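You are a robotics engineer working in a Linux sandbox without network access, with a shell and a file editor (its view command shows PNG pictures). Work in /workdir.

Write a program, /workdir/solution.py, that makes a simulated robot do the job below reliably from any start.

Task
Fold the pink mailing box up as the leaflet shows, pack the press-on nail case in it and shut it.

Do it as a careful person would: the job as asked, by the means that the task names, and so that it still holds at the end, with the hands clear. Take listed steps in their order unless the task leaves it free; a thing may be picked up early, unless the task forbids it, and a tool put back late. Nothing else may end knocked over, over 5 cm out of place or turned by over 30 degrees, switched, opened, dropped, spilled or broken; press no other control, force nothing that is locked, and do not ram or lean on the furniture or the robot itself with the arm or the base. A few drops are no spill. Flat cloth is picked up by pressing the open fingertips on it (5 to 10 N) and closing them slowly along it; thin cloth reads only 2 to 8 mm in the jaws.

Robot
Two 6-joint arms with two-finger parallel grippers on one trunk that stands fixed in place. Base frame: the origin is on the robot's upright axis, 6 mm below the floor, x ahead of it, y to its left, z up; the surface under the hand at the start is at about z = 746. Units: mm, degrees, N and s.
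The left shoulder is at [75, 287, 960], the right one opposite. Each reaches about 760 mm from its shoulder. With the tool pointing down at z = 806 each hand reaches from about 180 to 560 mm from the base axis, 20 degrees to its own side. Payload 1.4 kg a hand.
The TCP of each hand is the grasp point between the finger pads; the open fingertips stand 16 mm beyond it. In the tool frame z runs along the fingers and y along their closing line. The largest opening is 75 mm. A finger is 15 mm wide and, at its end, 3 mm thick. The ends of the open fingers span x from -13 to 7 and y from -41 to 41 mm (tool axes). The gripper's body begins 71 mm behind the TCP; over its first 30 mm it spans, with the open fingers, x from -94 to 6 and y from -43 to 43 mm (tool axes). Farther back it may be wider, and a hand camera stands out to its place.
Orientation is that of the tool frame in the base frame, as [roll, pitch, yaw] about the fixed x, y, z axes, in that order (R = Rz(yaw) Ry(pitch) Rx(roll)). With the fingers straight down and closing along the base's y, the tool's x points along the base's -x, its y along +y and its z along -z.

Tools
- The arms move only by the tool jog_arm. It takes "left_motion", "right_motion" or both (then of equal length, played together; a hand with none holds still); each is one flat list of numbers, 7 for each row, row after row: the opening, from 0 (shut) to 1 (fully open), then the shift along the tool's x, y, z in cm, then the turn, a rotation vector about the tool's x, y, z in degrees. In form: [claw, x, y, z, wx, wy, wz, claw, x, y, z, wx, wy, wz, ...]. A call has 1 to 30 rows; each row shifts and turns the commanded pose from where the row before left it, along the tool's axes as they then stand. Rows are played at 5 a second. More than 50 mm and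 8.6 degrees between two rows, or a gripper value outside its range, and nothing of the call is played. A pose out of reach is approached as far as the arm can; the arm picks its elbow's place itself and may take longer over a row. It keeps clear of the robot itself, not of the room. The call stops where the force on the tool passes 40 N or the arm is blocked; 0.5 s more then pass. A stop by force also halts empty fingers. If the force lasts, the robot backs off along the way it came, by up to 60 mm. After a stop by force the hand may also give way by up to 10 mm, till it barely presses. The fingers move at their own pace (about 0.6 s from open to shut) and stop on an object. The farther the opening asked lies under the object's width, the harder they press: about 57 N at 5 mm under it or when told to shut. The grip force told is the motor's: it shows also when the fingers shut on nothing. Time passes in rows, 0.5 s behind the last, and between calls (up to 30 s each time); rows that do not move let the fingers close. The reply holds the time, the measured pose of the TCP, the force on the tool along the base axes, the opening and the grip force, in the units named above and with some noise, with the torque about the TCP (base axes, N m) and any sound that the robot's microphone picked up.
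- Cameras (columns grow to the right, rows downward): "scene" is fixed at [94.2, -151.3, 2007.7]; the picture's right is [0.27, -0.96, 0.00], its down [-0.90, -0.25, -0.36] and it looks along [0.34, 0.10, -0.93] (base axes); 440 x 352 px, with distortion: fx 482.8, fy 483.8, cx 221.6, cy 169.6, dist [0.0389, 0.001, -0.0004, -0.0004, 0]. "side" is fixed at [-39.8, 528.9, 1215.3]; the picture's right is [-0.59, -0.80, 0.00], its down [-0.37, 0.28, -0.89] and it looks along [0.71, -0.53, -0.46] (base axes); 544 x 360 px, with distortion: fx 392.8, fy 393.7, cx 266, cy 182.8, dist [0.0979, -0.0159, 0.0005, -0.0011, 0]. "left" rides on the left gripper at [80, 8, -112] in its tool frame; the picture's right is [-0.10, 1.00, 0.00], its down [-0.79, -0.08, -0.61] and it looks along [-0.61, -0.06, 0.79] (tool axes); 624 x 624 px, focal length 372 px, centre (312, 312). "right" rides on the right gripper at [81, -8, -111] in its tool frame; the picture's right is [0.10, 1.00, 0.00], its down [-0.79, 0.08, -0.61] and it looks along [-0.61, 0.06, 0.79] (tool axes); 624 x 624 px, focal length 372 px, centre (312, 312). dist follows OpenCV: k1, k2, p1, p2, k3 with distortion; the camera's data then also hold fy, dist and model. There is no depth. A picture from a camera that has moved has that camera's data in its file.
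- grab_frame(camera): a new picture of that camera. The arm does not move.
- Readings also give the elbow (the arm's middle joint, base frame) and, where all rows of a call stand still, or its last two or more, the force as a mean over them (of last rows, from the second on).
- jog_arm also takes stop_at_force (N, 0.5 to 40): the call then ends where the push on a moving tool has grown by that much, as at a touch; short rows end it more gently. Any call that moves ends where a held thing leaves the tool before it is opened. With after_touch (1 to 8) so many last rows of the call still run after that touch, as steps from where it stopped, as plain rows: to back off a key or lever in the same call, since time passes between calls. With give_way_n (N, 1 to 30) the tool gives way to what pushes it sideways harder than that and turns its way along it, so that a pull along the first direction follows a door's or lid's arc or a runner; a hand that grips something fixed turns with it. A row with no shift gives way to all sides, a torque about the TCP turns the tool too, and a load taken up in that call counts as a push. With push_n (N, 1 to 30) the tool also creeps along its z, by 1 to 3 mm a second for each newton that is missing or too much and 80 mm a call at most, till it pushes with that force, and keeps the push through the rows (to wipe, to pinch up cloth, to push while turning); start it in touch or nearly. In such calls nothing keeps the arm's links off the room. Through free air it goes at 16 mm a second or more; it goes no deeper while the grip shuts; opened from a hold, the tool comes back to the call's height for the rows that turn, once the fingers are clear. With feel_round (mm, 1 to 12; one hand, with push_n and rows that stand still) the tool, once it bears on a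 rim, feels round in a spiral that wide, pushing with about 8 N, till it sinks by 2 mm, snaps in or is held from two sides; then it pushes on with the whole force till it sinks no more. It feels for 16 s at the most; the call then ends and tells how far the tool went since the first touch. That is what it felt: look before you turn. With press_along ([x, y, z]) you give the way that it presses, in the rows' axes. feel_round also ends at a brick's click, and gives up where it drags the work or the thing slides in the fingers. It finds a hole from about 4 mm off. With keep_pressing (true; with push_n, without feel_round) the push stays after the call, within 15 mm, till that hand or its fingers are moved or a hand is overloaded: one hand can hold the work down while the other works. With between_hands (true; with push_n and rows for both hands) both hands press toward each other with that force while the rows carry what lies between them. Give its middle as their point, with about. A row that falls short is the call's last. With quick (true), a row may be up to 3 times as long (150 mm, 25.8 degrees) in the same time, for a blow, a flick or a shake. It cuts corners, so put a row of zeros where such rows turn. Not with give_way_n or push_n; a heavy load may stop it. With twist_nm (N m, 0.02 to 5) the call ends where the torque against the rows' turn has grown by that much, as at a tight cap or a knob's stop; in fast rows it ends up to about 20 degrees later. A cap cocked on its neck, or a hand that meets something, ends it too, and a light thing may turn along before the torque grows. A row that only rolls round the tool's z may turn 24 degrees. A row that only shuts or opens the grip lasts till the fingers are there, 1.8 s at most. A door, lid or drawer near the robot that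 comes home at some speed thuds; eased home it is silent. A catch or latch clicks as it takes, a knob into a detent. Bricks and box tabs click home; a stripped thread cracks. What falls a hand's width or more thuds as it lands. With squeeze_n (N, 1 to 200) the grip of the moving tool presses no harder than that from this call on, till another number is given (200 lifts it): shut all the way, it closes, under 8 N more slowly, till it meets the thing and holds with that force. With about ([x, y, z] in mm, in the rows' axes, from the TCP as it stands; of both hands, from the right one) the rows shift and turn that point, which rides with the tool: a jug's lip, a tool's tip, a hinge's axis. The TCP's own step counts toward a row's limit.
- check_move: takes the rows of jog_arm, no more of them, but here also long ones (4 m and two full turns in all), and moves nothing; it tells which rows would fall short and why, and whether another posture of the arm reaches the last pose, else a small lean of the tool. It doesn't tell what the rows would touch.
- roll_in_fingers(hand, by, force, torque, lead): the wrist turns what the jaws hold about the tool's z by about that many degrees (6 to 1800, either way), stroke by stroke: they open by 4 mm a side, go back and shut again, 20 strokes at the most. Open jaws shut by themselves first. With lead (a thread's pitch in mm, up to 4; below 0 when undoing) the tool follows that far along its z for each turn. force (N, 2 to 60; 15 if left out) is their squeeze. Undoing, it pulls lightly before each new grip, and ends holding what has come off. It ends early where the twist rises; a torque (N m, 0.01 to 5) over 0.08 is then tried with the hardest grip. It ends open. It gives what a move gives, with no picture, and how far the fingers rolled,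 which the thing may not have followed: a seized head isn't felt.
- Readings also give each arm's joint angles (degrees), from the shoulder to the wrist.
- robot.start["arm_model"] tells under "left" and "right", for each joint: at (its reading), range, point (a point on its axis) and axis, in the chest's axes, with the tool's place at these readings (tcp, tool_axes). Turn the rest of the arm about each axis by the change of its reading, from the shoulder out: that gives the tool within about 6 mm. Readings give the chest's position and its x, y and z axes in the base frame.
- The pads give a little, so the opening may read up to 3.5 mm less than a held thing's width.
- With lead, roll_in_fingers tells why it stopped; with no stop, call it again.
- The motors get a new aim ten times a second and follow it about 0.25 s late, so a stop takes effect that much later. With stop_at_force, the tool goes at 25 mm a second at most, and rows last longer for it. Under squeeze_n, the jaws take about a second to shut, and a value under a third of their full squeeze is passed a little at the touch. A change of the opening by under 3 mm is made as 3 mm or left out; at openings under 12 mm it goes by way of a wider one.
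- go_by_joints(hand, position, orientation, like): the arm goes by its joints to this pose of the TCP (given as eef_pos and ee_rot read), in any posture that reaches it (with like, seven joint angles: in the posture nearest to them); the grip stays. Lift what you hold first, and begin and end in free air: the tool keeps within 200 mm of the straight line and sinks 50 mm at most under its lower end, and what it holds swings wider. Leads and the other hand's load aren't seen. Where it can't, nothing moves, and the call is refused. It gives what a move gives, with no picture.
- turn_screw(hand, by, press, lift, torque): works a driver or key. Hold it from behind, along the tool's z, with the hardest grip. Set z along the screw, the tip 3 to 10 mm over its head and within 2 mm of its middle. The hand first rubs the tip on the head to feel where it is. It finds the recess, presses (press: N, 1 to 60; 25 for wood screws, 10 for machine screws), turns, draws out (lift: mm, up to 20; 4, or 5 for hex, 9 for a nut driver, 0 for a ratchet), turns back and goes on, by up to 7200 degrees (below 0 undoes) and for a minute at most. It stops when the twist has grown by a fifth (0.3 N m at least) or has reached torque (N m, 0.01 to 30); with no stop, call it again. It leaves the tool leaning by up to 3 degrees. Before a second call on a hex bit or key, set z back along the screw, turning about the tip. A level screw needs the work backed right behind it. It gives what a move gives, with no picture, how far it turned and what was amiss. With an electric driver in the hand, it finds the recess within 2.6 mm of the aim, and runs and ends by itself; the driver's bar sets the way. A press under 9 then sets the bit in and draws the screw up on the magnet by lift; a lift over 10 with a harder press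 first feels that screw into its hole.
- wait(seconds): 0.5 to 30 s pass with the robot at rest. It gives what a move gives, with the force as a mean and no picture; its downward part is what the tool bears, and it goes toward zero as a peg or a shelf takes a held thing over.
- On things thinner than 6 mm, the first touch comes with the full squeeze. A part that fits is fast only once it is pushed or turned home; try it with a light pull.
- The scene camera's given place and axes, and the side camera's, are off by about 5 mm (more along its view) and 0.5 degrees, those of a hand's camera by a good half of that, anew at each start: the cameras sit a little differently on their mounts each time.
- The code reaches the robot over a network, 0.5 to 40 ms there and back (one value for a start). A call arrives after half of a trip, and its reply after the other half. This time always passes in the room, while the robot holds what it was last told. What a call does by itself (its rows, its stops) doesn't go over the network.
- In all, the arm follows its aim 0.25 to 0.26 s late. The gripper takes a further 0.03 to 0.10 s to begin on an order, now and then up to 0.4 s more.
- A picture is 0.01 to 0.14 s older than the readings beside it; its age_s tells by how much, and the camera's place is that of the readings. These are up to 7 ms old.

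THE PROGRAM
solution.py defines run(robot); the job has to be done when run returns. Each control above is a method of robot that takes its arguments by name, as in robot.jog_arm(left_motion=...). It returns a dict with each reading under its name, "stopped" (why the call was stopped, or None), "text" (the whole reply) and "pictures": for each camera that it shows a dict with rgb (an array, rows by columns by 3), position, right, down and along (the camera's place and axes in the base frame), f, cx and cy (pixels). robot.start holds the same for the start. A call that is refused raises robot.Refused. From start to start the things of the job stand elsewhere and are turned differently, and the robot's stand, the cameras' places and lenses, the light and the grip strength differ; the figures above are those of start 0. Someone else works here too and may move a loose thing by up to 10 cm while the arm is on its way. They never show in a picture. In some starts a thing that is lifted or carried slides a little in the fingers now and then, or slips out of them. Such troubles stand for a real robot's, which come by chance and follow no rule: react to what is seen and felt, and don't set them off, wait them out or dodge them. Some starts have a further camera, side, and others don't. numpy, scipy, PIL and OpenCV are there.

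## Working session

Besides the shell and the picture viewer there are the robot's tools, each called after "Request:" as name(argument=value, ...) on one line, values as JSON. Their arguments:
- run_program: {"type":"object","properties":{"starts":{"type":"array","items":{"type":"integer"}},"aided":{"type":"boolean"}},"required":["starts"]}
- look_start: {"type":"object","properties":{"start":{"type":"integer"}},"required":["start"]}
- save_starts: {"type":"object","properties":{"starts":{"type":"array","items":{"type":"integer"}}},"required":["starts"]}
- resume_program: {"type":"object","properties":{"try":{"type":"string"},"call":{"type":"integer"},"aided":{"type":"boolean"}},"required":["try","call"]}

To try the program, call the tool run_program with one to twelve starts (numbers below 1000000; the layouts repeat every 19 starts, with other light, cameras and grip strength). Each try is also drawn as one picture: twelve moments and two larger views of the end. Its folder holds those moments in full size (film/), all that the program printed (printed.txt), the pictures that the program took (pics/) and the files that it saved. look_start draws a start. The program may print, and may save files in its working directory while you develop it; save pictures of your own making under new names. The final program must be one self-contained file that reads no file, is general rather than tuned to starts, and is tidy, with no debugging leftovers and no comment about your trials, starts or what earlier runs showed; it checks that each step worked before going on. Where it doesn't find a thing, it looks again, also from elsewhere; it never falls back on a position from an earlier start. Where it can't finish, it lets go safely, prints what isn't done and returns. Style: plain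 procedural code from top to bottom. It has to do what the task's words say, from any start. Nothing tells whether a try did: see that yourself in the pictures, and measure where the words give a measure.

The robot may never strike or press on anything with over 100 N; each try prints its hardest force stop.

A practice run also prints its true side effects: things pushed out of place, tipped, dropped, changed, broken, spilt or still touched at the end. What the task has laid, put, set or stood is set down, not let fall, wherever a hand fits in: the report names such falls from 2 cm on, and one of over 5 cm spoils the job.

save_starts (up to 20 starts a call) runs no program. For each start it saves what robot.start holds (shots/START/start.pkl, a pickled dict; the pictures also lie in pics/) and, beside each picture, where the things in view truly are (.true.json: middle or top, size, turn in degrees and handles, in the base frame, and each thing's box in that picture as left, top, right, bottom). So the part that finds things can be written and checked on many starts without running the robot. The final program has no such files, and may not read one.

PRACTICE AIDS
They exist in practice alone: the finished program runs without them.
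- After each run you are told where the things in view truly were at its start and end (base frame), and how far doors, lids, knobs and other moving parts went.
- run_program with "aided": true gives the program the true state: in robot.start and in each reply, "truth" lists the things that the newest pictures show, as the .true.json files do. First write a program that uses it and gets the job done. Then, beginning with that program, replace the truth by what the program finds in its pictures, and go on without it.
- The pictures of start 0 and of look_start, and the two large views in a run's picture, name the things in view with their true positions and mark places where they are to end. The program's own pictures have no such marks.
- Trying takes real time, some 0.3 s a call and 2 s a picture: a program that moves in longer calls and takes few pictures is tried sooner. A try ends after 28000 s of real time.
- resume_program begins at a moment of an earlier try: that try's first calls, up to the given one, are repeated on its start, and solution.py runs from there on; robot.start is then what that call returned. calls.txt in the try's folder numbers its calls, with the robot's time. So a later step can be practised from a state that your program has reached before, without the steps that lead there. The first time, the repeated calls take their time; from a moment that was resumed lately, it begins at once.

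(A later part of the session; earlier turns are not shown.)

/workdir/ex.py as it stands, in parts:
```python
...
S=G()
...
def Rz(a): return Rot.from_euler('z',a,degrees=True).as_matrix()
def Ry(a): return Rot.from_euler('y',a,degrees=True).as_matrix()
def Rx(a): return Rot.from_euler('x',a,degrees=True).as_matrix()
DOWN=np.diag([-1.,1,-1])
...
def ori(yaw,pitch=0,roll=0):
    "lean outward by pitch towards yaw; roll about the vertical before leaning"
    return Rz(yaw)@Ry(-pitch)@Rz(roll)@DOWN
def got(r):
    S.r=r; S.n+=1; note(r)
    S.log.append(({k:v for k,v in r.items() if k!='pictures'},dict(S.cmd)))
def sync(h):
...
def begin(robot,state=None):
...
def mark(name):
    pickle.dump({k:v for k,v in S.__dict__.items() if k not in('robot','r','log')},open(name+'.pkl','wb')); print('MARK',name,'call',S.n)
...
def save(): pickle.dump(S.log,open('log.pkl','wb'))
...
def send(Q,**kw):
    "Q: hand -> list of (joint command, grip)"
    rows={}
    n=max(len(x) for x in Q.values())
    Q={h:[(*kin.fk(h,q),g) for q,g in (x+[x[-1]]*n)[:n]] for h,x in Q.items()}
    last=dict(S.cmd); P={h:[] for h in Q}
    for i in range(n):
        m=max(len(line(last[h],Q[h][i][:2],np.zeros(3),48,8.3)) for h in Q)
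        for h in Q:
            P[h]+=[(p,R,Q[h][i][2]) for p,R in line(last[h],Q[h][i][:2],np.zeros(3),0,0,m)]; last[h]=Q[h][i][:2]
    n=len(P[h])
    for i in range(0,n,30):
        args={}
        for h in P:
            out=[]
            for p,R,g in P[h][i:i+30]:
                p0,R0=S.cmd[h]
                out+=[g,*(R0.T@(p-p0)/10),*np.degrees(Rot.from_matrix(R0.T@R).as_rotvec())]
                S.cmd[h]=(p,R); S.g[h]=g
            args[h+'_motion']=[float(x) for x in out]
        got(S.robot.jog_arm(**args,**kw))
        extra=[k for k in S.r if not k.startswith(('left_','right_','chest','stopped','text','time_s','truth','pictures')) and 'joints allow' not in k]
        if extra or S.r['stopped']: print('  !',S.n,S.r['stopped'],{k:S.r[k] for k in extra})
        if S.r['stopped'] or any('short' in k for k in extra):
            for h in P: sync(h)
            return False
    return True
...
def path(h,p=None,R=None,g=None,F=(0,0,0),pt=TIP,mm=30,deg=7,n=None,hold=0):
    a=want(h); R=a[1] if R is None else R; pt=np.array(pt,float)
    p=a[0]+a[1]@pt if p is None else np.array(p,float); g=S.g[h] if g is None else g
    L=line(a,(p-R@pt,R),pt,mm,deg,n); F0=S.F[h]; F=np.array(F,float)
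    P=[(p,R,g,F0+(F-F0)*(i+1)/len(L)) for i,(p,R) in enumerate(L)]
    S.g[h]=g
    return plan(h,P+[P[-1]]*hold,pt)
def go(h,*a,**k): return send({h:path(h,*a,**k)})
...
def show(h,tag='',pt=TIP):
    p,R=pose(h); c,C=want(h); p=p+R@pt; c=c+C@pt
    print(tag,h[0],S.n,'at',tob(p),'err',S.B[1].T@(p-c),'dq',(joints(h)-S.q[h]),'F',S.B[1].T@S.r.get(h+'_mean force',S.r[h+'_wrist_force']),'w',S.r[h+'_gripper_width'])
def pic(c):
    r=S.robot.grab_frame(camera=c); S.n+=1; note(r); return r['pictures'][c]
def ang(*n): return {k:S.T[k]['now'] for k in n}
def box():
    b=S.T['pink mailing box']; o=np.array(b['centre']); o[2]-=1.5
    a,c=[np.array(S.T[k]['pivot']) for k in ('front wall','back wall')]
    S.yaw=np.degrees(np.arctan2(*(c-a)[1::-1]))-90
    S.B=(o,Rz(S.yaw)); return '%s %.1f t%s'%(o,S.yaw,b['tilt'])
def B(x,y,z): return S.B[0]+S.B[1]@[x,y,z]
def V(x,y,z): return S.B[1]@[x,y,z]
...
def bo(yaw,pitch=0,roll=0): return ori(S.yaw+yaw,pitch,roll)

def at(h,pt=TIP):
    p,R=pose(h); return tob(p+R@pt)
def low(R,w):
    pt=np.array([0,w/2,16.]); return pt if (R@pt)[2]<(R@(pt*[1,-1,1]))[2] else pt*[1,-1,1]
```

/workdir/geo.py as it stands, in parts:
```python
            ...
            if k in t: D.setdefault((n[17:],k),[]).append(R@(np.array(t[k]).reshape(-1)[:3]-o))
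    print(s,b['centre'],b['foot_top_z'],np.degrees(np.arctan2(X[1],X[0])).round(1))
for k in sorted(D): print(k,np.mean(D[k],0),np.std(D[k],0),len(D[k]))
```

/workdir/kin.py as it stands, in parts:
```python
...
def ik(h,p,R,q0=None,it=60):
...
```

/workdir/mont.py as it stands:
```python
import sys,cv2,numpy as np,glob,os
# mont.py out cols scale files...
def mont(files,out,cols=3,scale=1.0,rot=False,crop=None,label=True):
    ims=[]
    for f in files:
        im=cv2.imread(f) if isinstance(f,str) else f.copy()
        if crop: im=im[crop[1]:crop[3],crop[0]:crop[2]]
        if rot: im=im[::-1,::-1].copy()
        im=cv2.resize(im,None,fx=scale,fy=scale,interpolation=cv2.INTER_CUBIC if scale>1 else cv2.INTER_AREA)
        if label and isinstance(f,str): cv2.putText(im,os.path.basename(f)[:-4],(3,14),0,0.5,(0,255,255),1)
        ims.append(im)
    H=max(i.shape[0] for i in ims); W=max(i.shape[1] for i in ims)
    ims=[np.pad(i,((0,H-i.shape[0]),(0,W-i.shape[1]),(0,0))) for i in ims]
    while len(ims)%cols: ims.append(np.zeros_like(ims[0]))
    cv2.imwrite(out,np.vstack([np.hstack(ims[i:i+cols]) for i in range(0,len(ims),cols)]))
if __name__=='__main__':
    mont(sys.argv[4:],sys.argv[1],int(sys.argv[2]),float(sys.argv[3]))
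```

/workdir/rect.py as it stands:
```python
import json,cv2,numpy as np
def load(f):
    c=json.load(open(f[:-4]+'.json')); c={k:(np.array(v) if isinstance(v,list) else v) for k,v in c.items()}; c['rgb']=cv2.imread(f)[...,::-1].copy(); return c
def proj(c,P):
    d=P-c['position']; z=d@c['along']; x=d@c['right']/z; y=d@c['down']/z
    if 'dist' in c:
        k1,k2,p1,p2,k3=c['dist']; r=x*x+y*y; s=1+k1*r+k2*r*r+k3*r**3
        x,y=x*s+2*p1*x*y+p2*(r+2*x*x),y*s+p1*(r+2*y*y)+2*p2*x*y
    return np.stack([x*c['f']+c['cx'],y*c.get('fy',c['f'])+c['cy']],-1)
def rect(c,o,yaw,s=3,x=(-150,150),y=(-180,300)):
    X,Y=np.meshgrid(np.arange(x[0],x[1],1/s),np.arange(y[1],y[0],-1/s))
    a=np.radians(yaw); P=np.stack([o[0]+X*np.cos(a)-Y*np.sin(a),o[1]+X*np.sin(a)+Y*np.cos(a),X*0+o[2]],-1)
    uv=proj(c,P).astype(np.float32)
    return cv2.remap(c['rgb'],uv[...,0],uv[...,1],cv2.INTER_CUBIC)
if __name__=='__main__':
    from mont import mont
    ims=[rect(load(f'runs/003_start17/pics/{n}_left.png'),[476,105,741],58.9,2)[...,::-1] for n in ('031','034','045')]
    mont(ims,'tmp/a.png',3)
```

Request:
run_program(starts=[0], aided=true)

```text
start 0: the program ran to its end; ended at 40 s after 28 calls; force stops 0; side effects: nail box is still touched; picture: runs/006_start0/film.png
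truly, at the start (base frame, mm): pink mailing box middle [484.0, 27.0, 748.0], turned 38.0 degrees; press-on nail case middle [670.0, -242.0, 757.0], turned -140.0 degrees; pink mailing box inside top [482.0, 29.0, 749.0], turned 38.0 degrees; pink mailing box left lid wing middle [296.0, 107.0, 748.0], turned to 0.0 degrees (shut 90.0, open 0.0); pink mailing box left front ear middle [456.0, -113.0, 748.0], turned to -0.0 degrees (shut 90.0, open 0.0); pink mailing box left side middle [399.0, -40.0, 748.0], turned to 0.0 degrees (shut 90.0, open 0.0); pink mailing box left back ear middle [343.0, 31.0, 748.0], turned to 0.0 degrees (shut 90.0, open 0.0); pink mailing box lid middle [374.0, 165.0, 748.0], turned to 0.0 degrees (shut 90.0, open 0.0); pink mailing box lid flap middle [324.0, 229.0, 748.0], turned to 0.0 degrees (shut 90.0, open 0.0); pink mailing box back wall middle [427.0, 98.0, 748.0], turned to -0.0 degrees (shut 90.0, open 0.0); pink mailing box front wall middle [540.0, -44.0, 748.0], turned to -0.0 degrees (shut 90.0, open 0.0); pink mailing box wall top middle [555.0, -63.0, 748.0], turned to -0.0 degrees (shut 90.0, open 0.0); pink mailing box inner wall middle [570.0, -83.0, 748.0], turned to 0.0 degrees (shut 90.0, open 0.0); pink mailing box right lid wing middle [449.0, 228.0, 748.0], turned to 0.0 degrees (shut 90.0, open 0.0); pink mailing box right back ear middle [512.0, 165.0, 748.0], turned to 0.0 degrees (shut 90.0, open 0.0); pink mailing box right side middle [568.0, 94.0, 748.0], turned to 0.0 degrees (shut 90.0, open 0.0)
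truly, at the end (base frame, mm): pink mailing box middle [484.0, 27.0, 748.0], turned 38.0 degrees; press-on nail case middle [670.0, -242.0, 757.0], turned -140.0 degrees; pink mailing box inside top [483.0, 29.0, 749.0], turned 38.0 degrees; pink mailing box right side middle [568.0, 94.0, 748.0], turned to 0.0 degrees (shut 90.0, open 0.0); pink mailing box back wall middle [427.0, 98.0, 748.0], turned to 0.0 degrees (shut 90.0, open 0.0); pink mailing box right back ear middle [512.0, 165.0, 748.0], turned to 0.0 degrees (shut 90.0, open 0.0); pink mailing box left side middle [399.0, -40.0, 749.0], turned to 1.3 degrees (shut 90.0, open 0.0); pink mailing box left front ear middle [456.0, -112.0, 748.0], turned to 0.0 degrees (shut 90.0, open 0.0); pink mailing box left back ear middle [343.0, 31.0, 748.0], turned to 0.0 degrees (shut 90.0, open 0.0); pink mailing box front wall middle [540.0, -44.0, 748.0], turned to -0.0 degrees (shut 90.0, open 0.0); pink mailing box right front ear middle [626.0, 21.0, 748.0], turned to -0.0 degrees (shut 90.0, open 0.0); pink mailing box lid middle [374.0, 166.0, 748.0], turned to -0.0 degrees (shut 90.0, open 0.0); pink mailing box right lid wing middle [449.0, 229.0, 748.0], turned to 0.0 degrees (shut 90.0, open 0.0); pink mailing box wall top middle [555.0, -63.0, 748.0], turned to -0.0 degrees (shut 90.0, open 0.0); pink mailing box inner wall middle [571.0, -83.0, 748.0], turned to -0.0 degrees (shut 90.0, open 0.0); pink mailing box left lid wing middle [296.0, 107.0, 748.0], turned to -0.0 degrees (shut 90.0, open 0.0)
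truly, parts that move: pink mailing box left lid wing turns from 90 (shut) to 0 (open) degrees: 0 at the start, 0 to 0 on the way, -0 at the end; pink mailing box left front ear turns from 90 (shut) to 0 (open) degrees: -0 at the start, -0 to -0 on the way, 0 at the end; pink mailing box left side turns from 90 (shut) to 0 (open) degrees: 0 at the start, 0 to 1.5 on the way, 1.3 at the end; pink mailing box left back ear turns from 90 (shut) to 0 (open) degrees: 0 at the start, 0 to 0 on the way, 0 at the end; pink mailing box lid turns from 90 (shut) to 0 (open) degrees: 0 at the start, 0 to 0 on the way, -0 at the end; pink mailing box lid flap turns from 90 (shut) to 0 (open) degrees: 0 at the start, 0 to 0 on the way, 0 at the end; pink mailing box back wall turns from 90 (shut) to 0 (open) degrees: -0 at the start, -0 to -0 on the way, 0 at the end; pink mailing box front wall turns from 90 (shut) to 0 (open) degrees: -0 at the start, -0 to -0 on the way, -0 at the end
38.2 t0
 r 15 at [-108.6   -7.6   18.3] err [18.4  2.4  5.6] dq [ 0.1 -0.2 -0.8 -2.5 -0.1 -0.5] F [ 0.2 -0.1 -0.7] w 50.0
{'left side': 1.3, 'left back ear': 0.0, 'left front ear': 0.0} [484.   27.  746.5] 38.2 t0
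 r 16 at [-106.8   -7.6   23.9] err [18.2  2.4  5.2] dq [ 0.1 -0.2 -0.6 -2.9 -0.1 -0.6] F [ 0.2  0.2 -1.7] w 50.0
{'left side': 1.3, 'left back ear': 0.0, 'left front ear': 0.0} [484.   27.  746.5] 38.2 t0
 r 17 at [-103.3   -8.6   28.5] err [16.8  1.4  2.8] dq [ 0.1 -0.2  0.2 -3.7 -0.1 -0.8] F [-0.2  0.8 -0.7] w 50.0
{'left side': 1.3, 'left back ear': 0.0, 'left front ear': 0.0} [484.   27.  746.5] 38.2 t0
 r 19 at [-94.6  -8.7  38.5] err [17.4  1.3  5.8] dq [-0.1 -0.6  0.  -3.4 -0.2 -0.7] F [-2.2 -0.7  0.2] w 50.0
{'left side': 1.3, 'left back ear': 0.0, 'left front ear': 0.0} [484.   27.  746.5] 38.2 t0
  ! 20 None {'right hand out of reach, approached as far as the arm can': 'row 2 (row 2: the arm would meet the other arm; short by 5.0 mm and 0.0 degrees)'}
 r 20 at [-88.3  -8.6  37.8] err [11.7  1.4  5.1] dq [ 0.  -1.4  1.7 -4.1 -0.2 -0.6] F [-2.4 -1.1  0.2] w 50.0
{'left side': 1.3, 'left back ear': 0.0, 'left front ear': 0.0} [484.   27.  746.5] 38.2 t0
  ! 21 None {'right hand out of reach, approached as far as the arm can': 'row 1 (row 1: the arm would meet the other arm; short by 6.0 mm and 0.0 degrees)'}
 r 21 at [-88.2  -8.7  37.9] err [-0.2  1.3  7.2] dq [ 0.2 -4.   5.9 -5.7 -0.2 -0.5] F [-1.8 -0.5  0.1] w 50.0
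{'left side': 1.3, 'left back ear': 0.0, 'left front ear': 0.0} [484.   27.  746.5] 38.2 t0
  ! 22 None {'right hand out of reach, approached as far as the arm can': 'row 1 (row 1: the arm would meet the other arm; short by 6.0 mm and 0.0 degrees)'}
 r 22 at [-88.2  -8.7  37.9] err [-13.2   1.3   9.2] dq [ 0.3 -6.9 10.7 -7.6 -0.1 -0.4] F [-1.6  0.2  0. ] w 50.0
{'left side': 1.3, 'left back ear': 0.0, 'left front ear': 0.0} [484.   27.  746.5] 38.2 t0
  ! 23 None {'right hand out of reach, approached as far as the arm can': 'row 1 (row 1: the arm would meet the other arm; short by 5.0 mm and 0.0 degrees)'}
 r 23 at [-88.2  -8.7  37.9] err [-23.2   1.3  13.2] dq [ 0.3 -9.4 14.4 -8.8 -0.1 -0.3] F [-2.4  0.1 -0.3] w 50.0
{'left side': 1.3, 'left back ear': 0.0, 'left front ear': 0.0} [484.   27.  746.5] 38.2 t0
 r 25 at [-188.3   -0.3   49. ] err [-38.3  -0.3   9. ] dq [ 0.6 -8.2 10.6 -2.7  0.3  0.7] F [ 1.5  0.2 -0.4] w 50.0
{'left side': 1.3} [484.   27.  746.5] 38.2 t0
{'left side': 1.3}
{'left side': 1.3}
{'left side': 1.3}
```

```bash
cd /workdir; head -16 runs/006_start0/printed.txt; python3 -c "
from mont import *
f=sorted(glob.glob('runs/006_start0/pics/*_right.png'))[1:]
mont([f[0],f[3],sorted(glob.glob('runs/006_start0/film/*'))[8]],'tmp/a.png',3,1,False)"
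```

```text
[484.   27.  746.5] 38.2 t0
 l 5 at [49.7 34.   2.3] err [-0.3  4.  -0.7] dq [-0.1 -0.3  0.8  0.  -0.  -0.3] F [-0.6  0.4 10.5] w 0.0
 r 6 at [-134.8  -10.1   17.4] err [-1.8 -0.1 -2.6] dq [ 0.   0.2  0.4 -0.3 -0.  -0. ] F [ 2.  -0.   1.3] w 50.0
MARK a call 6
 r 7 at [-135.4   -9.2    0.7] err [-2.4  0.8 -1.3] dq [ 0.1 -0.1  0.4 -0.1 -0.1 -0.2] F [ 1.  -0.9  3.7] w 50.0
 r 9 at [-134.9   -9.5    0.9] err [-6.9  0.5  0.2] dq [ 0.1 -0.1 -0.   1.7 -0.1 -0.3] F [-1.8  0.8  1.9] w 50.0
 r 10 at [-123.9   -8.8    1.4] err [4.2 1.2 0.7] dq [ 0.1  0.2 -0.4 -0.3 -0.1 -0.4] F [-3.6 -1.4  1.3] w 50.0
{'left side': -0.0} [484.   27.  746.5] 38.2 t0
 r 11 at [-123.4   -8.6    2. ] err [ 4.6  1.4 -0.7] dq [ 0.1  0.4 -0.4 -0.6 -0.2 -0.4] F [-1.3 -0.2 -0.9] w 50.0
{'left side': 0.1, 'left back ear': 0.0, 'left front ear': 0.0} [484.   27.  746.5] 38.2 t0
 r 12 at [-123.5   -8.7    5.5] err [4.5 1.3 0.8] dq [ 0.1  0.1 -0.4 -0.5 -0.2 -0.4] F [-2.1 -1.  -1.5] w 50.0
{'left side': 1.5, 'left back ear': 0.0, 'left front ear': 0.0} [484.   27.  746.5] 38.2 t0
 r 13 at [-113.1   -8.3   15.2] err [14.9  1.7  6.4] dq [ 0.1 -0.4 -0.8 -1.7 -0.1 -0.6] F [ 0.7  0.6 -0.2] w 50.0
{'left side': 1.3, 'left back ear': 0.0, 'left front ear': 0.0} [484.   27.  746.5] 38.2 t0
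 r 15 at [-108.6   -7.6   18.3] err [18.4  2.4  5.6] dq [ 0.1 -0.2 -0.8 -2.5 -0.1 -0.5] F [ 0.2 -0.1 -0.7] w 50.0
{'left side': 1.3, 'left back ear': 0.0, 'left front ear': 0.0} [484.   27.  746.5] 38.2 t0
```

View /workdir/tmp/a.png

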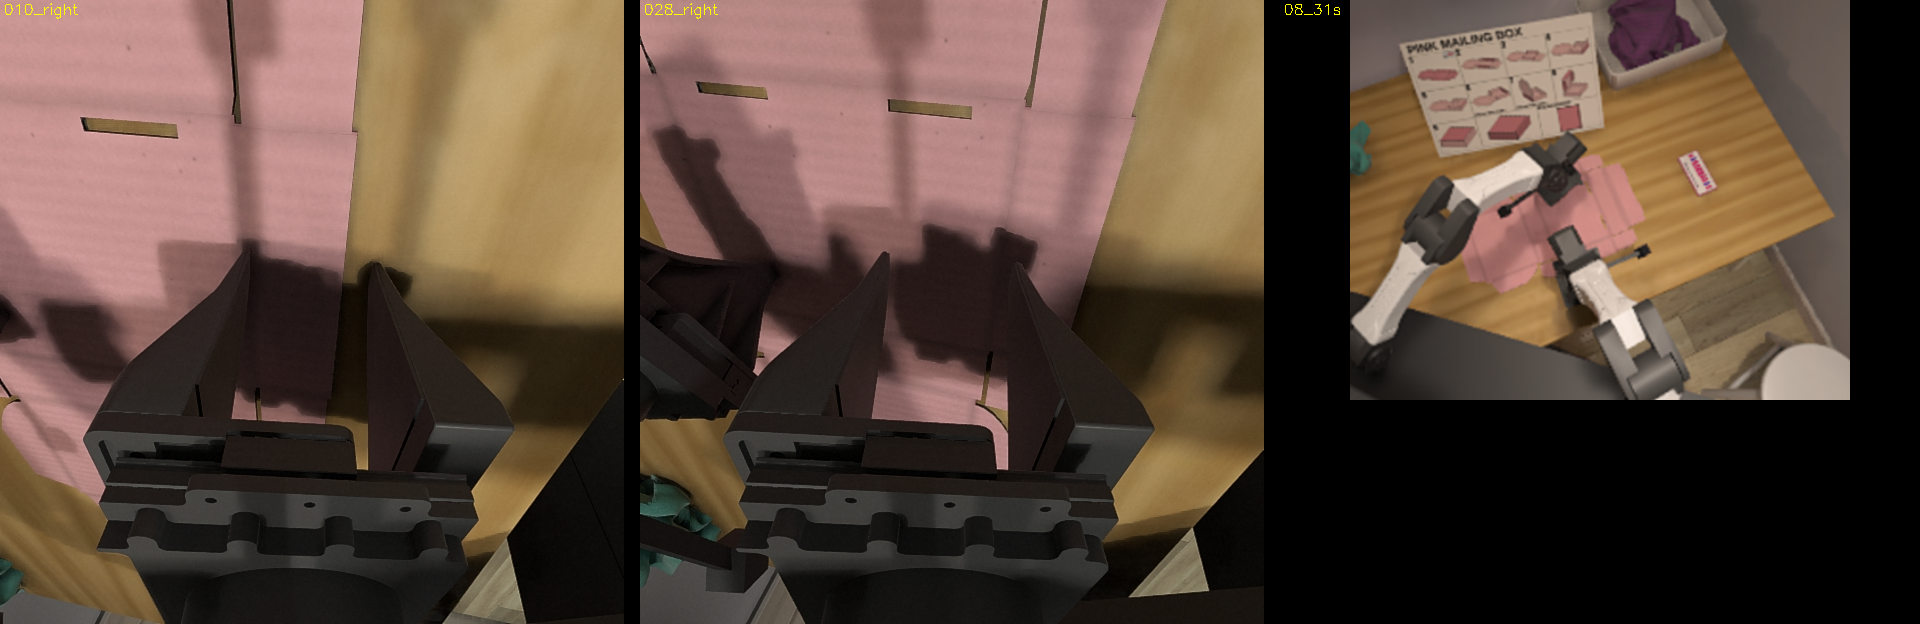

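```bash
cd /workdir; sed -i "s/any('short' in k for k in extra)/any('reach' in k for k in extra)/" ex.py; cat > solution.py <<'E'
import sys; sys.path.insert(0,'/workdir')
from ex import *
def run(robot):
    begin(robot,'/workdir/runs/006_start0/a.pkl'); print(box())
    L,Rr=H
    R=bo(0,10,90); pt=low(R,50)
    go(Rr,B(-129,-10,1),pt=pt,mm=5); show(Rr,pt=pt)
    z=at(Rr,pt)[2]
    go(Rr,B(-124,-10,z),F=V(1,0,-.5),pt=pt,n=2); show(Rr,pt=pt)
    go(Rr,F=V(6,0,-.5),pt=pt,n=4); show(Rr,pt=pt);  print(ang('left side'),box())
    x0=at(Rr,pt)[0]
    for a in (2,5,10,15,20,30,40):
        c,s=np.cos(np.radians(a)),np.sin(np.radians(a))
        go(Rr,B(x0+43*(1-c),-10,z+43*s),F=V(6*c,0,-6*s+.5),pt=pt,n=2); show(Rr,a,pt=pt); print(ang('left side','left back ear','left front ear'),box())
    pic(Rr)
    go(Rr,F=(0,0,0),pt=pt,n=3)
    go(Rr,B(-150,0,30),pt=pt,mm=15); show(Rr,pt=pt); print(ang('left side'),box())
    for i in range(2):
        got(robot.wait(seconds=4)); print(ang('left side'))
    mark('b')
    save()
E
```

```text
(no output)
```

Request:
resume_program(try="006_start0", call=6, aided=true)

```text
start 0: the program ran to its end; ended at 35 s after 18 calls; force stops 0; side effects: nail box is still touched; picture: runs/007_start0/film.png
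truly, at the start (base frame, mm): pink mailing box middle [484.0, 27.0, 748.0], turned 38.0 degrees; press-on nail case middle [670.0, -242.0, 757.0], turned -140.0 degrees; pink mailing box inside top [482.0, 29.0, 749.0], turned 38.0 degrees; pink mailing box left lid wing middle [296.0, 107.0, 748.0], turned to 0.0 degrees (shut 90.0, open 0.0); pink mailing box left front ear middle [456.0, -113.0, 748.0], turned to -0.0 degrees (shut 90.0, open 0.0); pink mailing box left side middle [399.0, -40.0, 748.0], turned to 0.0 degrees (shut 90.0, open 0.0); pink mailing box left back ear middle [343.0, 31.0, 748.0], turned to 0.0 degrees (shut 90.0, open 0.0); pink mailing box lid middle [374.0, 165.0, 748.0], turned to 0.0 degrees (shut 90.0, open 0.0); pink mailing box lid flap middle [324.0, 229.0, 748.0], turned to 0.0 degrees (shut 90.0, open 0.0); pink mailing box back wall middle [427.0, 98.0, 748.0], turned to -0.0 degrees (shut 90.0, open 0.0); pink mailing box front wall middle [540.0, -44.0, 748.0], turned to -0.0 degrees (shut 90.0, open 0.0); pink mailing box wall top middle [555.0, -63.0, 748.0], turned to -0.0 degrees (shut 90.0, open 0.0); pink mailing box inner wall middle [570.0, -83.0, 748.0], turned to 0.0 degrees (shut 90.0, open 0.0); pink mailing box right lid wing middle [449.0, 228.0, 748.0], turned to 0.0 degrees (shut 90.0, open 0.0); pink mailing box right back ear middle [512.0, 165.0, 748.0], turned to 0.0 degrees (shut 90.0, open 0.0); pink mailing box right side middle [568.0, 94.0, 748.0], turned to 0.0 degrees (shut 90.0, open 0.0)
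truly, at the end (base frame, mm): pink mailing box middle [490.0, 34.0, 748.0], turned 40.0 degrees; press-on nail case middle [670.0, -242.0, 757.0], turned -140.0 degrees; pink mailing box inside top [489.0, 35.0, 749.0], turned 40.0 degrees; pink mailing box left side middle [407.0, -35.0, 748.0], turned to 0.9 degrees (shut 90.0, open 0.0); pink mailing box right side middle [574.0, 103.0, 748.0], turned to 0.0 degrees (shut 90.0, open 0.0); pink mailing box back wall middle [433.0, 104.0, 748.0], turned to 0.0 degrees (shut 90.0, open 0.0); pink mailing box right back ear middle [516.0, 172.0, 748.0], turned to 0.0 degrees (shut 90.0, open 0.0); pink mailing box left front ear middle [466.0, -106.0, 748.0], turned to -0.0 degrees (shut 90.0, open 0.0); pink mailing box left back ear middle [350.0, 35.0, 748.0], turned to 0.0 degrees (shut 90.0, open 0.0); pink mailing box front wall middle [548.0, -36.0, 748.0], turned to 0.0 degrees (shut 90.0, open 0.0); pink mailing box right front ear middle [633.0, 31.0, 748.0], turned to 0.0 degrees (shut 90.0, open 0.0); pink mailing box lid middle [378.0, 170.0, 748.0], turned to -0.0 degrees (shut 90.0, open 0.0); pink mailing box right lid wing middle [452.0, 234.0, 748.0], turned to 0.0 degrees (shut 90.0, open 0.0); pink mailing box wall top middle [564.0, -55.0, 748.0], turned to -0.0 degrees (shut 90.0, open 0.0); pink mailing box inner wall middle [580.0, -74.0, 748.0], turned to -0.0 degrees (shut 90.0, open 0.0); pink mailing box left lid wing middle [301.0, 109.0, 748.0], turned to 0.0 degrees (shut 90.0, open 0.0)
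truly, parts that move: pink mailing box left lid wing turns from 90 (shut) to 0 (open) degrees: 0 at the start, 0 to 0 on the way, 0 at the end; pink mailing box left front ear turns from 90 (shut) to 0 (open) degrees: -0 at the start, -0 to -0 on the way, -0 at the end; pink mailing box left side turns from 90 (shut) to 0 (open) degrees: 0 at the start, 0 to 6.2 on the way, 0.9 at the end; pink mailing box left back ear turns from 90 (shut) to 0 (open) degrees: 0 at the start, 0 to 0 on the way, 0 at the end; pink mailing box lid turns from 90 (shut) to 0 (open) degrees: 0 at the start, 0 to 0 on the way, -0 at the end; pink mailing box lid flap turns from 90 (shut) to 0 (open) degrees: 0 at the start, 0 to 0 on the way, 0 at the end; pink mailing box back wall turns from 90 (shut) to 0 (open) degrees: -0 at the start, -0 to -0 on the way, 0 at the end; pink mailing box front wall turns from 90 (shut) to 0 (open) degrees: -0 at the start, -0 to -0 on the way, 0 at the end
   1.1] err [-1.4  0.8  0.1] dq [ 0.1  0.1 -0.1  0.5 -0.2 -0.3] F [-3.3 -0.3  1.1] w 50.0
 r 8 at [-124.1   -9.     1.1] err [-0.1  1.   0. ] dq [ 0.1 -0.1  0.3 -0.1 -0.2 -0.5] F [-3.3  0.7  6.9] w 50.0
 r 9 at [-120.4   -8.6    2. ] err [3.6 1.4 0.9] dq [ 0.1 -0.  -0.  -0.5 -0.1 -0.7] F [-5.6 -1.9 -0.2] w 50.4
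{'left side': 0.1} [485.   28.  746.5] 38.5 t0
2 r 10 at [-116.4  -10.     3.1] err [5.4 0.  0.5] dq [-0.1  0.2 -0.4 -0.6 -0.1 -0.7] F [-7.2 -0.8  0.1] w 50.4
{'left side': 1.7, 'left back ear': 0.0, 'left front ear': -0.0} [488.   32.  746.5] 39.1 t0
5 r 11 at [-119.2  -10.2    3.4] err [ 2.6 -0.2 -1.4] dq [-0.  -0.1  0.6 -1.4 -0.1 -0.7] F [-6.8 -1.2 -0.3] w 50.4
{'left side': 1.9, 'left back ear': 0.0, 'left front ear': -0.0} [490.   34.  746.5] 39.4 t0
10 r 12 at [-122.    -9.9    3.5] err [-0.7  0.1 -5.1] dq [ 0.  -0.2  1.9 -2.5 -0.1 -0.6] F [-6.3 -0.9  0.1] w 50.4
{'left side': 1.9, 'left back ear': 0.0, 'left front ear': -0.0} [490.   34.  746.5] 39.4 t0
  ! 13 None {'right hand out of reach, approached as far as the arm can': 'row 1 (row 1: the arm would meet the other arm; short by 8.0 mm and 1.0 degrees)'}
15 r 14 at [-124.1   -9.5    2.9] err [-2.3  0.5 -0.6] dq [ 0.1 -0.   0.1  0.3  0.1  0.1] F [-1.8  0.  -0.4] w 50.0
{'left side': 1.8, 'left back ear': 0.0, 'left front ear': -0.0} [490.   34.  746.5] 39.7 t0
  ! 15 None {'right hand out of reach, approached as far as the arm can': 'row 2 (row 2: the arm would meet the other arm; short by 7.0 mm and 1.0 degrees)'}
20 r 16 at [-124.1   -9.     6.3] err [-2.7  0.8 -0.9] dq [ 0.   0.1 -0.   0.4  0.   0.1] F [ 0.5 -0.5  0.7] w 50.0
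{'left side': 0.9, 'left back ear': 0.0, 'left front ear': -0.0} [490.   34.  746.5] 39.7 t0
  ! 17 None {'right hand out of reach, approached as far as the arm can': 'row 2 (row 2: the arm would meet the other arm; short by 7.0 mm and 1.0 degrees)'}
30 r 18 at [-87.2  -9.2  26.4] err [-0.2  0.  -0.4] dq [ 0.1  0.1  0.1 -0.1  0.1  0.1] F [-1.3 -0.1  0.1] w 50.0
{'left side': 0.9, 'left back ear': 0.0, 'left front ear': -0.0} [490.   34.  746.5] 39.7 t0
40 r 19 at [-82.8  -6.6  35.7] err [29.   3.4  6.9] dq [ 0.2  0.3 -0.7 -5.7 -0.5 -0.5] F [ 2.2 -0.2 -0.8] w 50.0
{'left side': 0.9, 'left back ear': 0.0, 'left front ear': -0.0} [490.   34.  746.5] 39.7 t0
 r 22 at [-151.4    0.5   29.9] err [-1.4  0.5 -0.1] dq [-0.  -0.2  0.3  0.  -0.1  0.2] F [ 2.8 -0.9 -0.7] w 50.0
{'left side': 0.9} [490.   34.  746.5] 39.7 t0
{'left side': 0.9}
{'left side': 0.9}
MARK b call 24
```

```bash
cd /workdir; cat > top.py <<'E'
from rect import *; from mont import mont; import pickle,json
ims=[]
for s in range(19):
    d=pickle.load(open(f'shots/{s}/start.pkl','rb')); c=d['pictures']['scene']
    z=[t for t in json.load(open(f'shots/{s}/pics/000_scene.true.json'))['things'] if t['name']=='pink mailing box'][0]['foot_top_z'][0]
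    k=.4
    Y,X=np.meshgrid(np.arange(550,-500,-1/k),np.arange(900,0,-1/k))
    uv=proj(c,np.stack([X,Y,X*0+z],-1)).astype(np.float32)
    im=cv2.remap(c['rgb'],uv[...,0],uv[...,1],cv2.INTER_LINEAR)[...,::-1].copy()
    for x in range(100,900,100):
        for y in range(-400,600,100): cv2.circle(im,(int((550-y)*k),int((900-x)*k)),3 if (x,y)==(500,0) else 1,(255,255,0),-1)
    cv2.putText(im,str(s),(5,25),0,0.9,(0,255,255),2)
    ims.append(im)
mont(ims,'tmp/a.png',5)
E
python3 top.py
```

```text
(no output)
```

View /workdir/tmp/a.png

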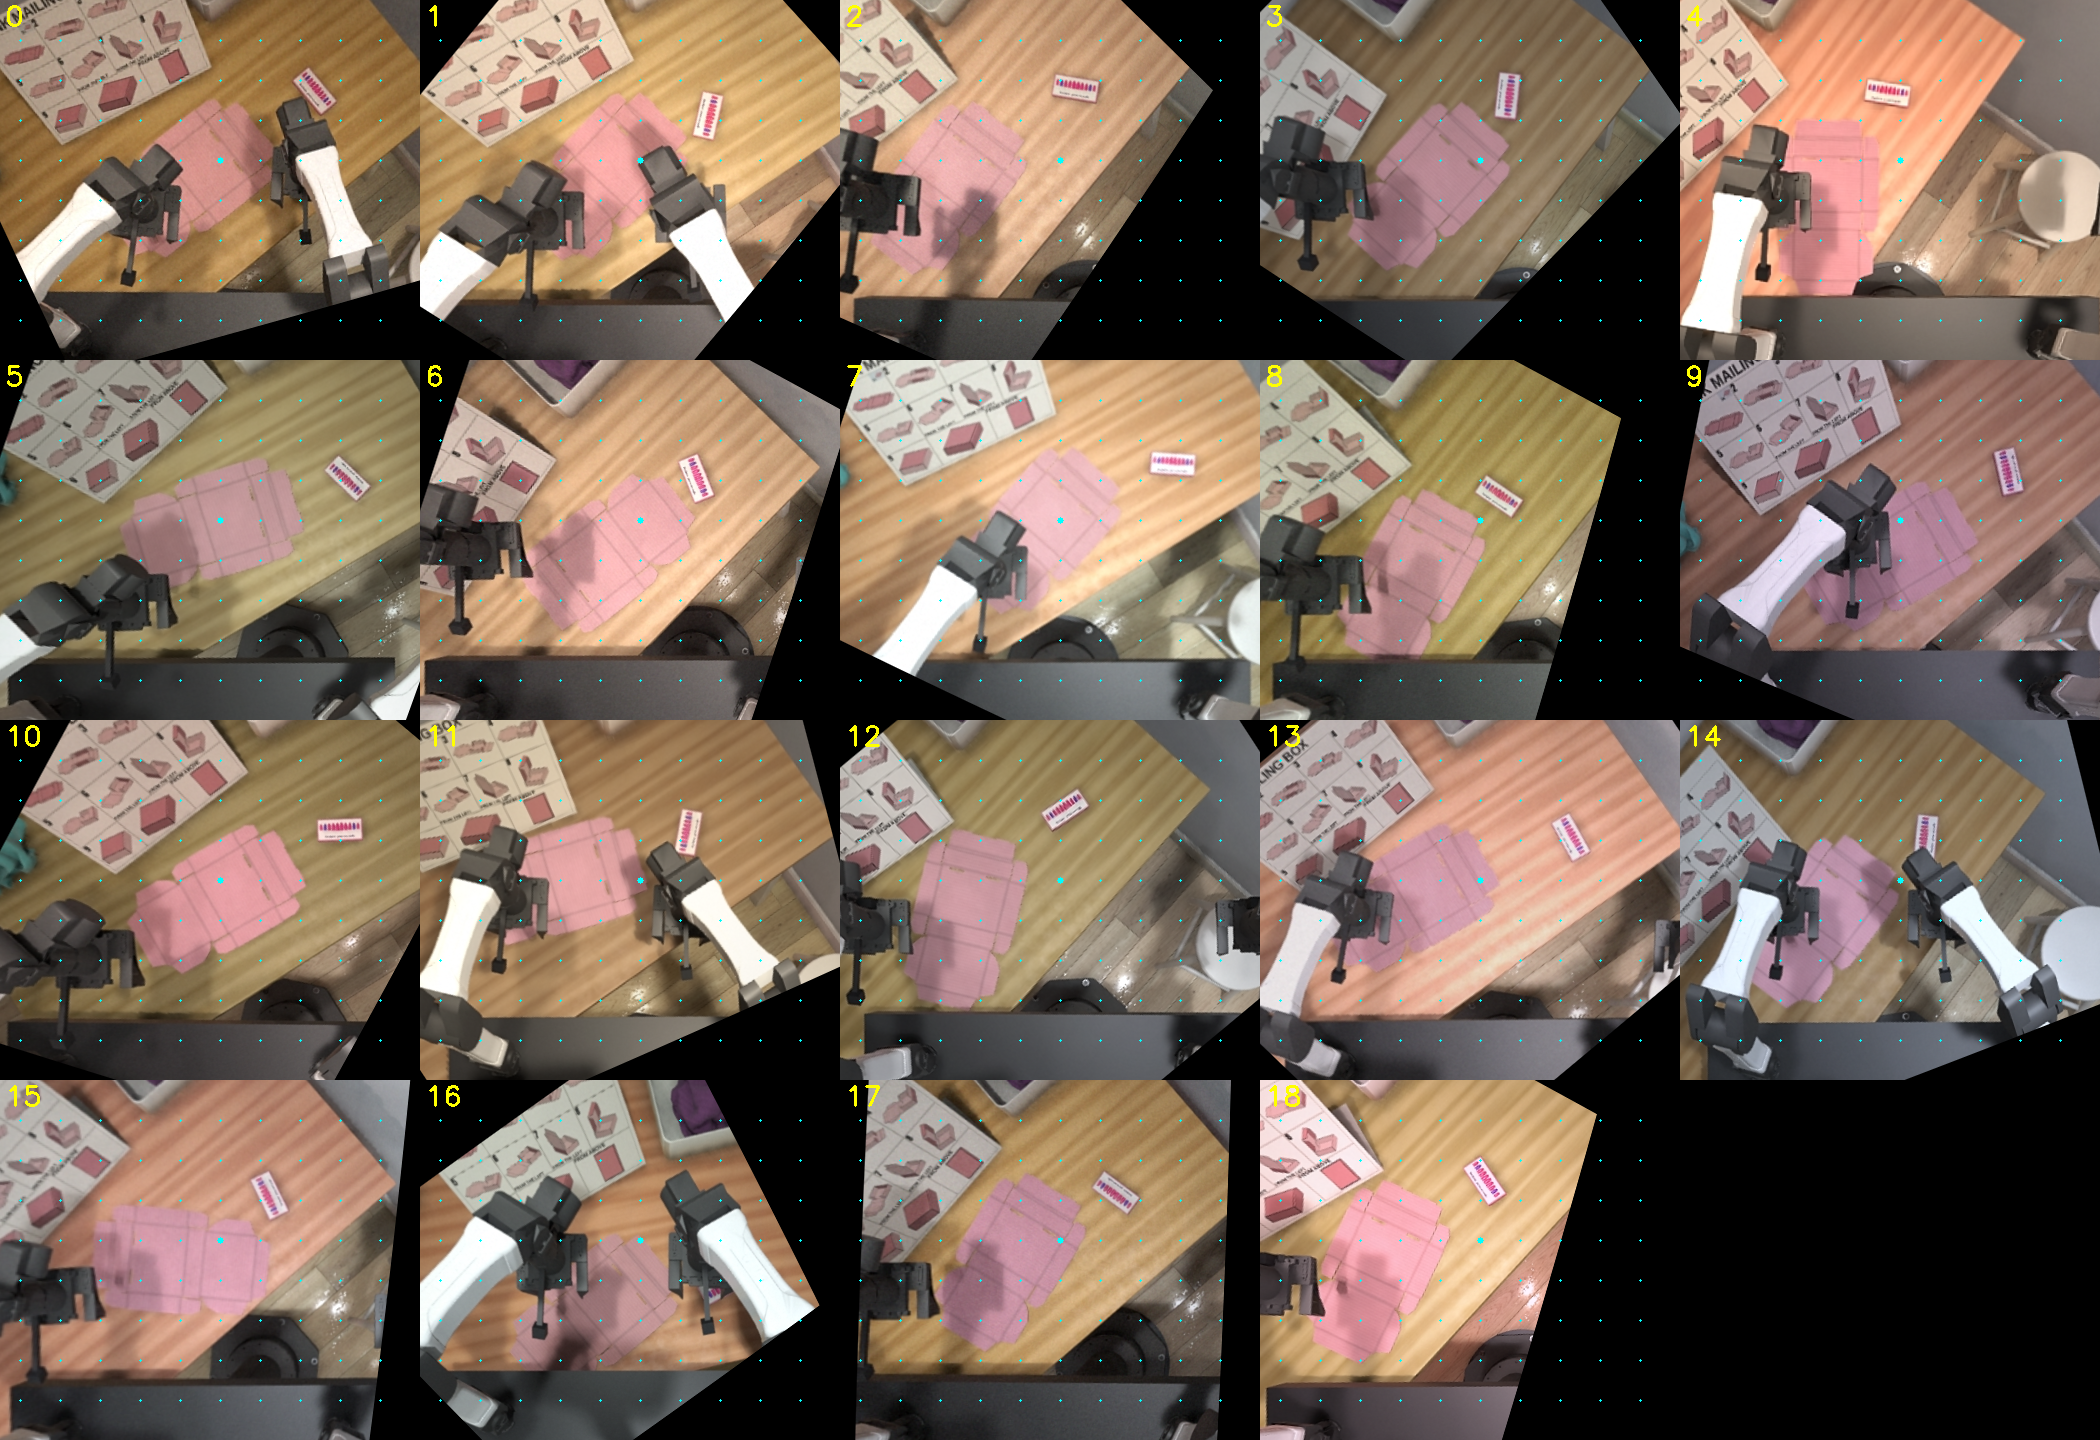

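```bash
cd /workdir; cat > solution.py <<'E'
import sys; sys.path.insert(0,'/workdir')
from ex import *
def run(robot):
    begin(robot)
    go('left',[330,300,900],ori(0,10)); go('right',[330,-300,900],ori(0,10))
    rng=np.random.default_rng(1); out=[]; t0=time.time()
    def row(a,b,g): return [float(x) for x in (g,*(a[1].T@(b[0]-a[0])/10),*np.degrees(Rot.from_matrix(a[1].T@b[1]).as_rotvec()))]
    def rnd(h,p):
        s=1 if h=='left' else -1
        while 1:
            R=Rz(-s*40)@Ry(-rng.uniform(-15,70))@Rx(rng.uniform(-50,50))@Rz(rng.uniform(-115,115))@DOWN
            q,e=kin.ik(h,p,R)
            if e<.1: return R
    while time.time()-t0<240 and len(out)<900:
        c=np.array([rng.uniform(380,460),rng.uniform(-30,30),820])
        pl=c+rng.uniform(-1,1,3)*[70,20,30]; pr=c+rng.uniform(-1,1,3)*[70,20,30]
        Rl,Rr=rnd('left',pl),rnd('right',pr)
        ml=[S.cmd['left'],(pl+[0,200,0],Rl),(pl,Rl),(pl,Rl)]
        mr=[S.cmd['right'],(pr+[0,-330,0],Rr),(pr+[0,-330,0],Rr),(pr+[0,30,0],Rr)]
        g=float(rng.choice([0,1]))
        try: r=robot.check_move(left_motion=sum([row(a,b,g) for a,b in zip(ml,ml[1:])],[]),right_motion=sum([row(a,b,g) for a,b in zip(mr,mr[1:])],[]))
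        except robot.Refused as e: print(e); continue
        out.append((ml,mr,g,r['text']))
        if len(out)<8: print(time.time()-t0,r['text'])
    pickle.dump(out,open('col.pkl','wb')); print(len(out))
E
```

```text
(no output)
```

Request:
run_program(starts=[0])

```text
start 0: the program ran to its end; ended at 44 s after 904 calls; force stops 0; side effects: none; picture: runs/008_start0/film.png
truly, at the start (base frame, mm): pink mailing box middle [484.0, 27.0, 748.0], turned 38.0 degrees; press-on nail case middle [670.0, -242.0, 757.0], turned -140.0 degrees; pink mailing box inside top [482.0, 29.0, 749.0], turned 38.0 degrees; pink mailing box left lid wing middle [296.0, 107.0, 748.0], turned to 0.0 degrees (shut 90.0, open 0.0); pink mailing box left front ear middle [456.0, -113.0, 748.0], turned to -0.0 degrees (shut 90.0, open 0.0); pink mailing box left side middle [399.0, -40.0, 748.0], turned to 0.0 degrees (shut 90.0, open 0.0); pink mailing box left back ear middle [343.0, 31.0, 748.0], turned to 0.0 degrees (shut 90.0, open 0.0); pink mailing box lid middle [374.0, 165.0, 748.0], turned to 0.0 degrees (shut 90.0, open 0.0); pink mailing box lid flap middle [324.0, 229.0, 748.0], turned to 0.0 degrees (shut 90.0, open 0.0); pink mailing box back wall middle [427.0, 98.0, 748.0], turned to -0.0 degrees (shut 90.0, open 0.0); pink mailing box front wall middle [540.0, -44.0, 748.0], turned to -0.0 degrees (shut 90.0, open 0.0); pink mailing box wall top middle [555.0, -63.0, 748.0], turned to -0.0 degrees (shut 90.0, open 0.0); pink mailing box inner wall middle [570.0, -83.0, 748.0], turned to 0.0 degrees (shut 90.0, open 0.0); pink mailing box right lid wing middle [449.0, 228.0, 748.0], turned to 0.0 degrees (shut 90.0, open 0.0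); pink mailing box right back ear middle [512.0, 165.0, 748.0], turned to 0.0 degrees (shut 90.0, open 0.0); pink mailing box right side middle [568.0, 94.0, 748.0], turned to 0.0 degrees (shut 90.0, open 0.0)
truly, at the end (base frame, mm): pink mailing box middle [484.0, 27.0, 748.0], turned 38.0 degrees; press-on nail case middle [670.0, -242.0, 757.0], turned -140.0 degrees; pink mailing box inside top [482.0, 29.0, 749.0], turned 38.0 degrees; pink mailing box lid flap middle [324.0, 229.0, 748.0], turned to 0.0 degrees (shut 90.0, open 0.0); pink mailing box right lid wing middle [449.0, 228.0, 748.0], turned to 0.0 degrees (shut 90.0, open 0.0); pink mailing box lid middle [374.0, 165.0, 748.0], turned to 0.0 degrees (shut 90.0, open 0.0); pink mailing box left lid wing middle [296.0, 107.0, 748.0], turned to 0.0 degrees (shut 90.0, open 0.0); pink mailing box back wall middle [427.0, 98.0, 748.0], turned to -0.0 degrees (shut 90.0, open 0.0); pink mailing box left front ear middle [456.0, -113.0, 748.0], turned to -0.0 degrees (shut 90.0, open 0.0); pink mailing box right back ear middle [512.0, 165.0, 748.0], turned to 0.0 degrees (shut 90.0, open 0.0); pink mailing box left side middle [399.0, -40.0, 748.0], turned to 0.0 degrees (shut 90.0, open 0.0); pink mailing box left back ear middle [343.0, 31.0, 748.0], turned to 0.0 degrees (shut 90.0, open 0.0); pink mailing box right side middle [568.0, 94.0, 748.0], turned to 0.0 degrees (shut 90.0, open 0.0); teal towel middle [442.0, 613.0, 775.0], its own corners [[346.0, 699.0, 747.0], [460.0, 612.0, 747.0], [576.0, 610.0, 747.0], [386.0, 647.0, 811.0]], 17% lying open; pink mailing box inner wall middle [570.0, -83.0, 748.0], turned to 0.0 degrees (shut 90.0, open 0.0); pink mailing box wall top middle [555.0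, -63.0, 748.0], turned to -0.0 degrees (shut 90.0, open 0.0)
truly, parts that move: pink mailing box left lid wing turns from 90 (shut) to 0 (open) degrees: 0 at the start, 0 to 0 on the way, 0 at the end; pink mailing box left front ear turns from 90 (shut) to 0 (open) degrees: -0 at the start, -0 to -0 on the way, -0 at the end; pink mailing box left side turns from 90 (shut) to 0 (open) degrees: 0 at the start, 0 to 0 on the way, 0 at the end; pink mailing box left back ear turns from 90 (shut) to 0 (open) degrees: 0 at the start, 0 to 0 on the way, 0 at the end; pink mailing box lid turns from 90 (shut) to 0 (open) degrees: 0 at the start, 0 to 0 on the way, 0 at the end; pink mailing box lid flap turns from 90 (shut) to 0 (open) degrees: 0 at the start, 0 to 0 on the way, 0 at the end; pink mailing box back wall turns from 90 (shut) to 0 (open) degrees: -0 at the start, -0 to -0 on the way, -0 at the end; pink mailing box front wall turns from 90 (shut) to 0 (open) degrees: -0 at the start, -0 to -0 on the way, -0 at the end
0.35857367515563965 right hand would fall short: row 3 (row 3: the arm would meet the other arm; short by 20.0 mm and 0.0 degrees; another posture of the arm reaches the last pose)
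0.5390138626098633 left hand would fall short: row 1 (row 1: joint 4 at its end (1 is at the shoulder); short by 4.0 mm and 2.0 degrees; another posture of the arm reaches the last pose)
right hand would fall short: row 3 (row 3: the arm would meet the other arm; short by 12.0 mm and 0.0 degrees; another posture of the arm reaches the last pose)
0.681443452835083 left hand would fall short: row 1 (row 1: joint 6 at its end (1 is at the shoulder); short by 5.0 mm and 6.0 degrees; another posture of the arm reaches the last pose)
0.8675870895385742 right hand would fall short: row 3 (row 3: the arm would meet the other arm; short by 220.0 mm and 0.0 degrees; another posture of the arm reaches the last pose)
0.9777371883392334 every row is in reach
1.132171869277954 right hand would fall short: row 3 (row 3: the arm would meet the other arm; short by 23.0 mm and 0.0 degrees; no clear posture reaches the last pose from here; it does with the tool turned by [15.0, 0.0, 2.0] degrees about the base axes)
1.2716760635375977 right hand would fall short: row 3 (row 3: the arm would meet the other arm; short by 129.0 mm and 0.0 degrees; another posture of the arm reaches the last pose)
900
```

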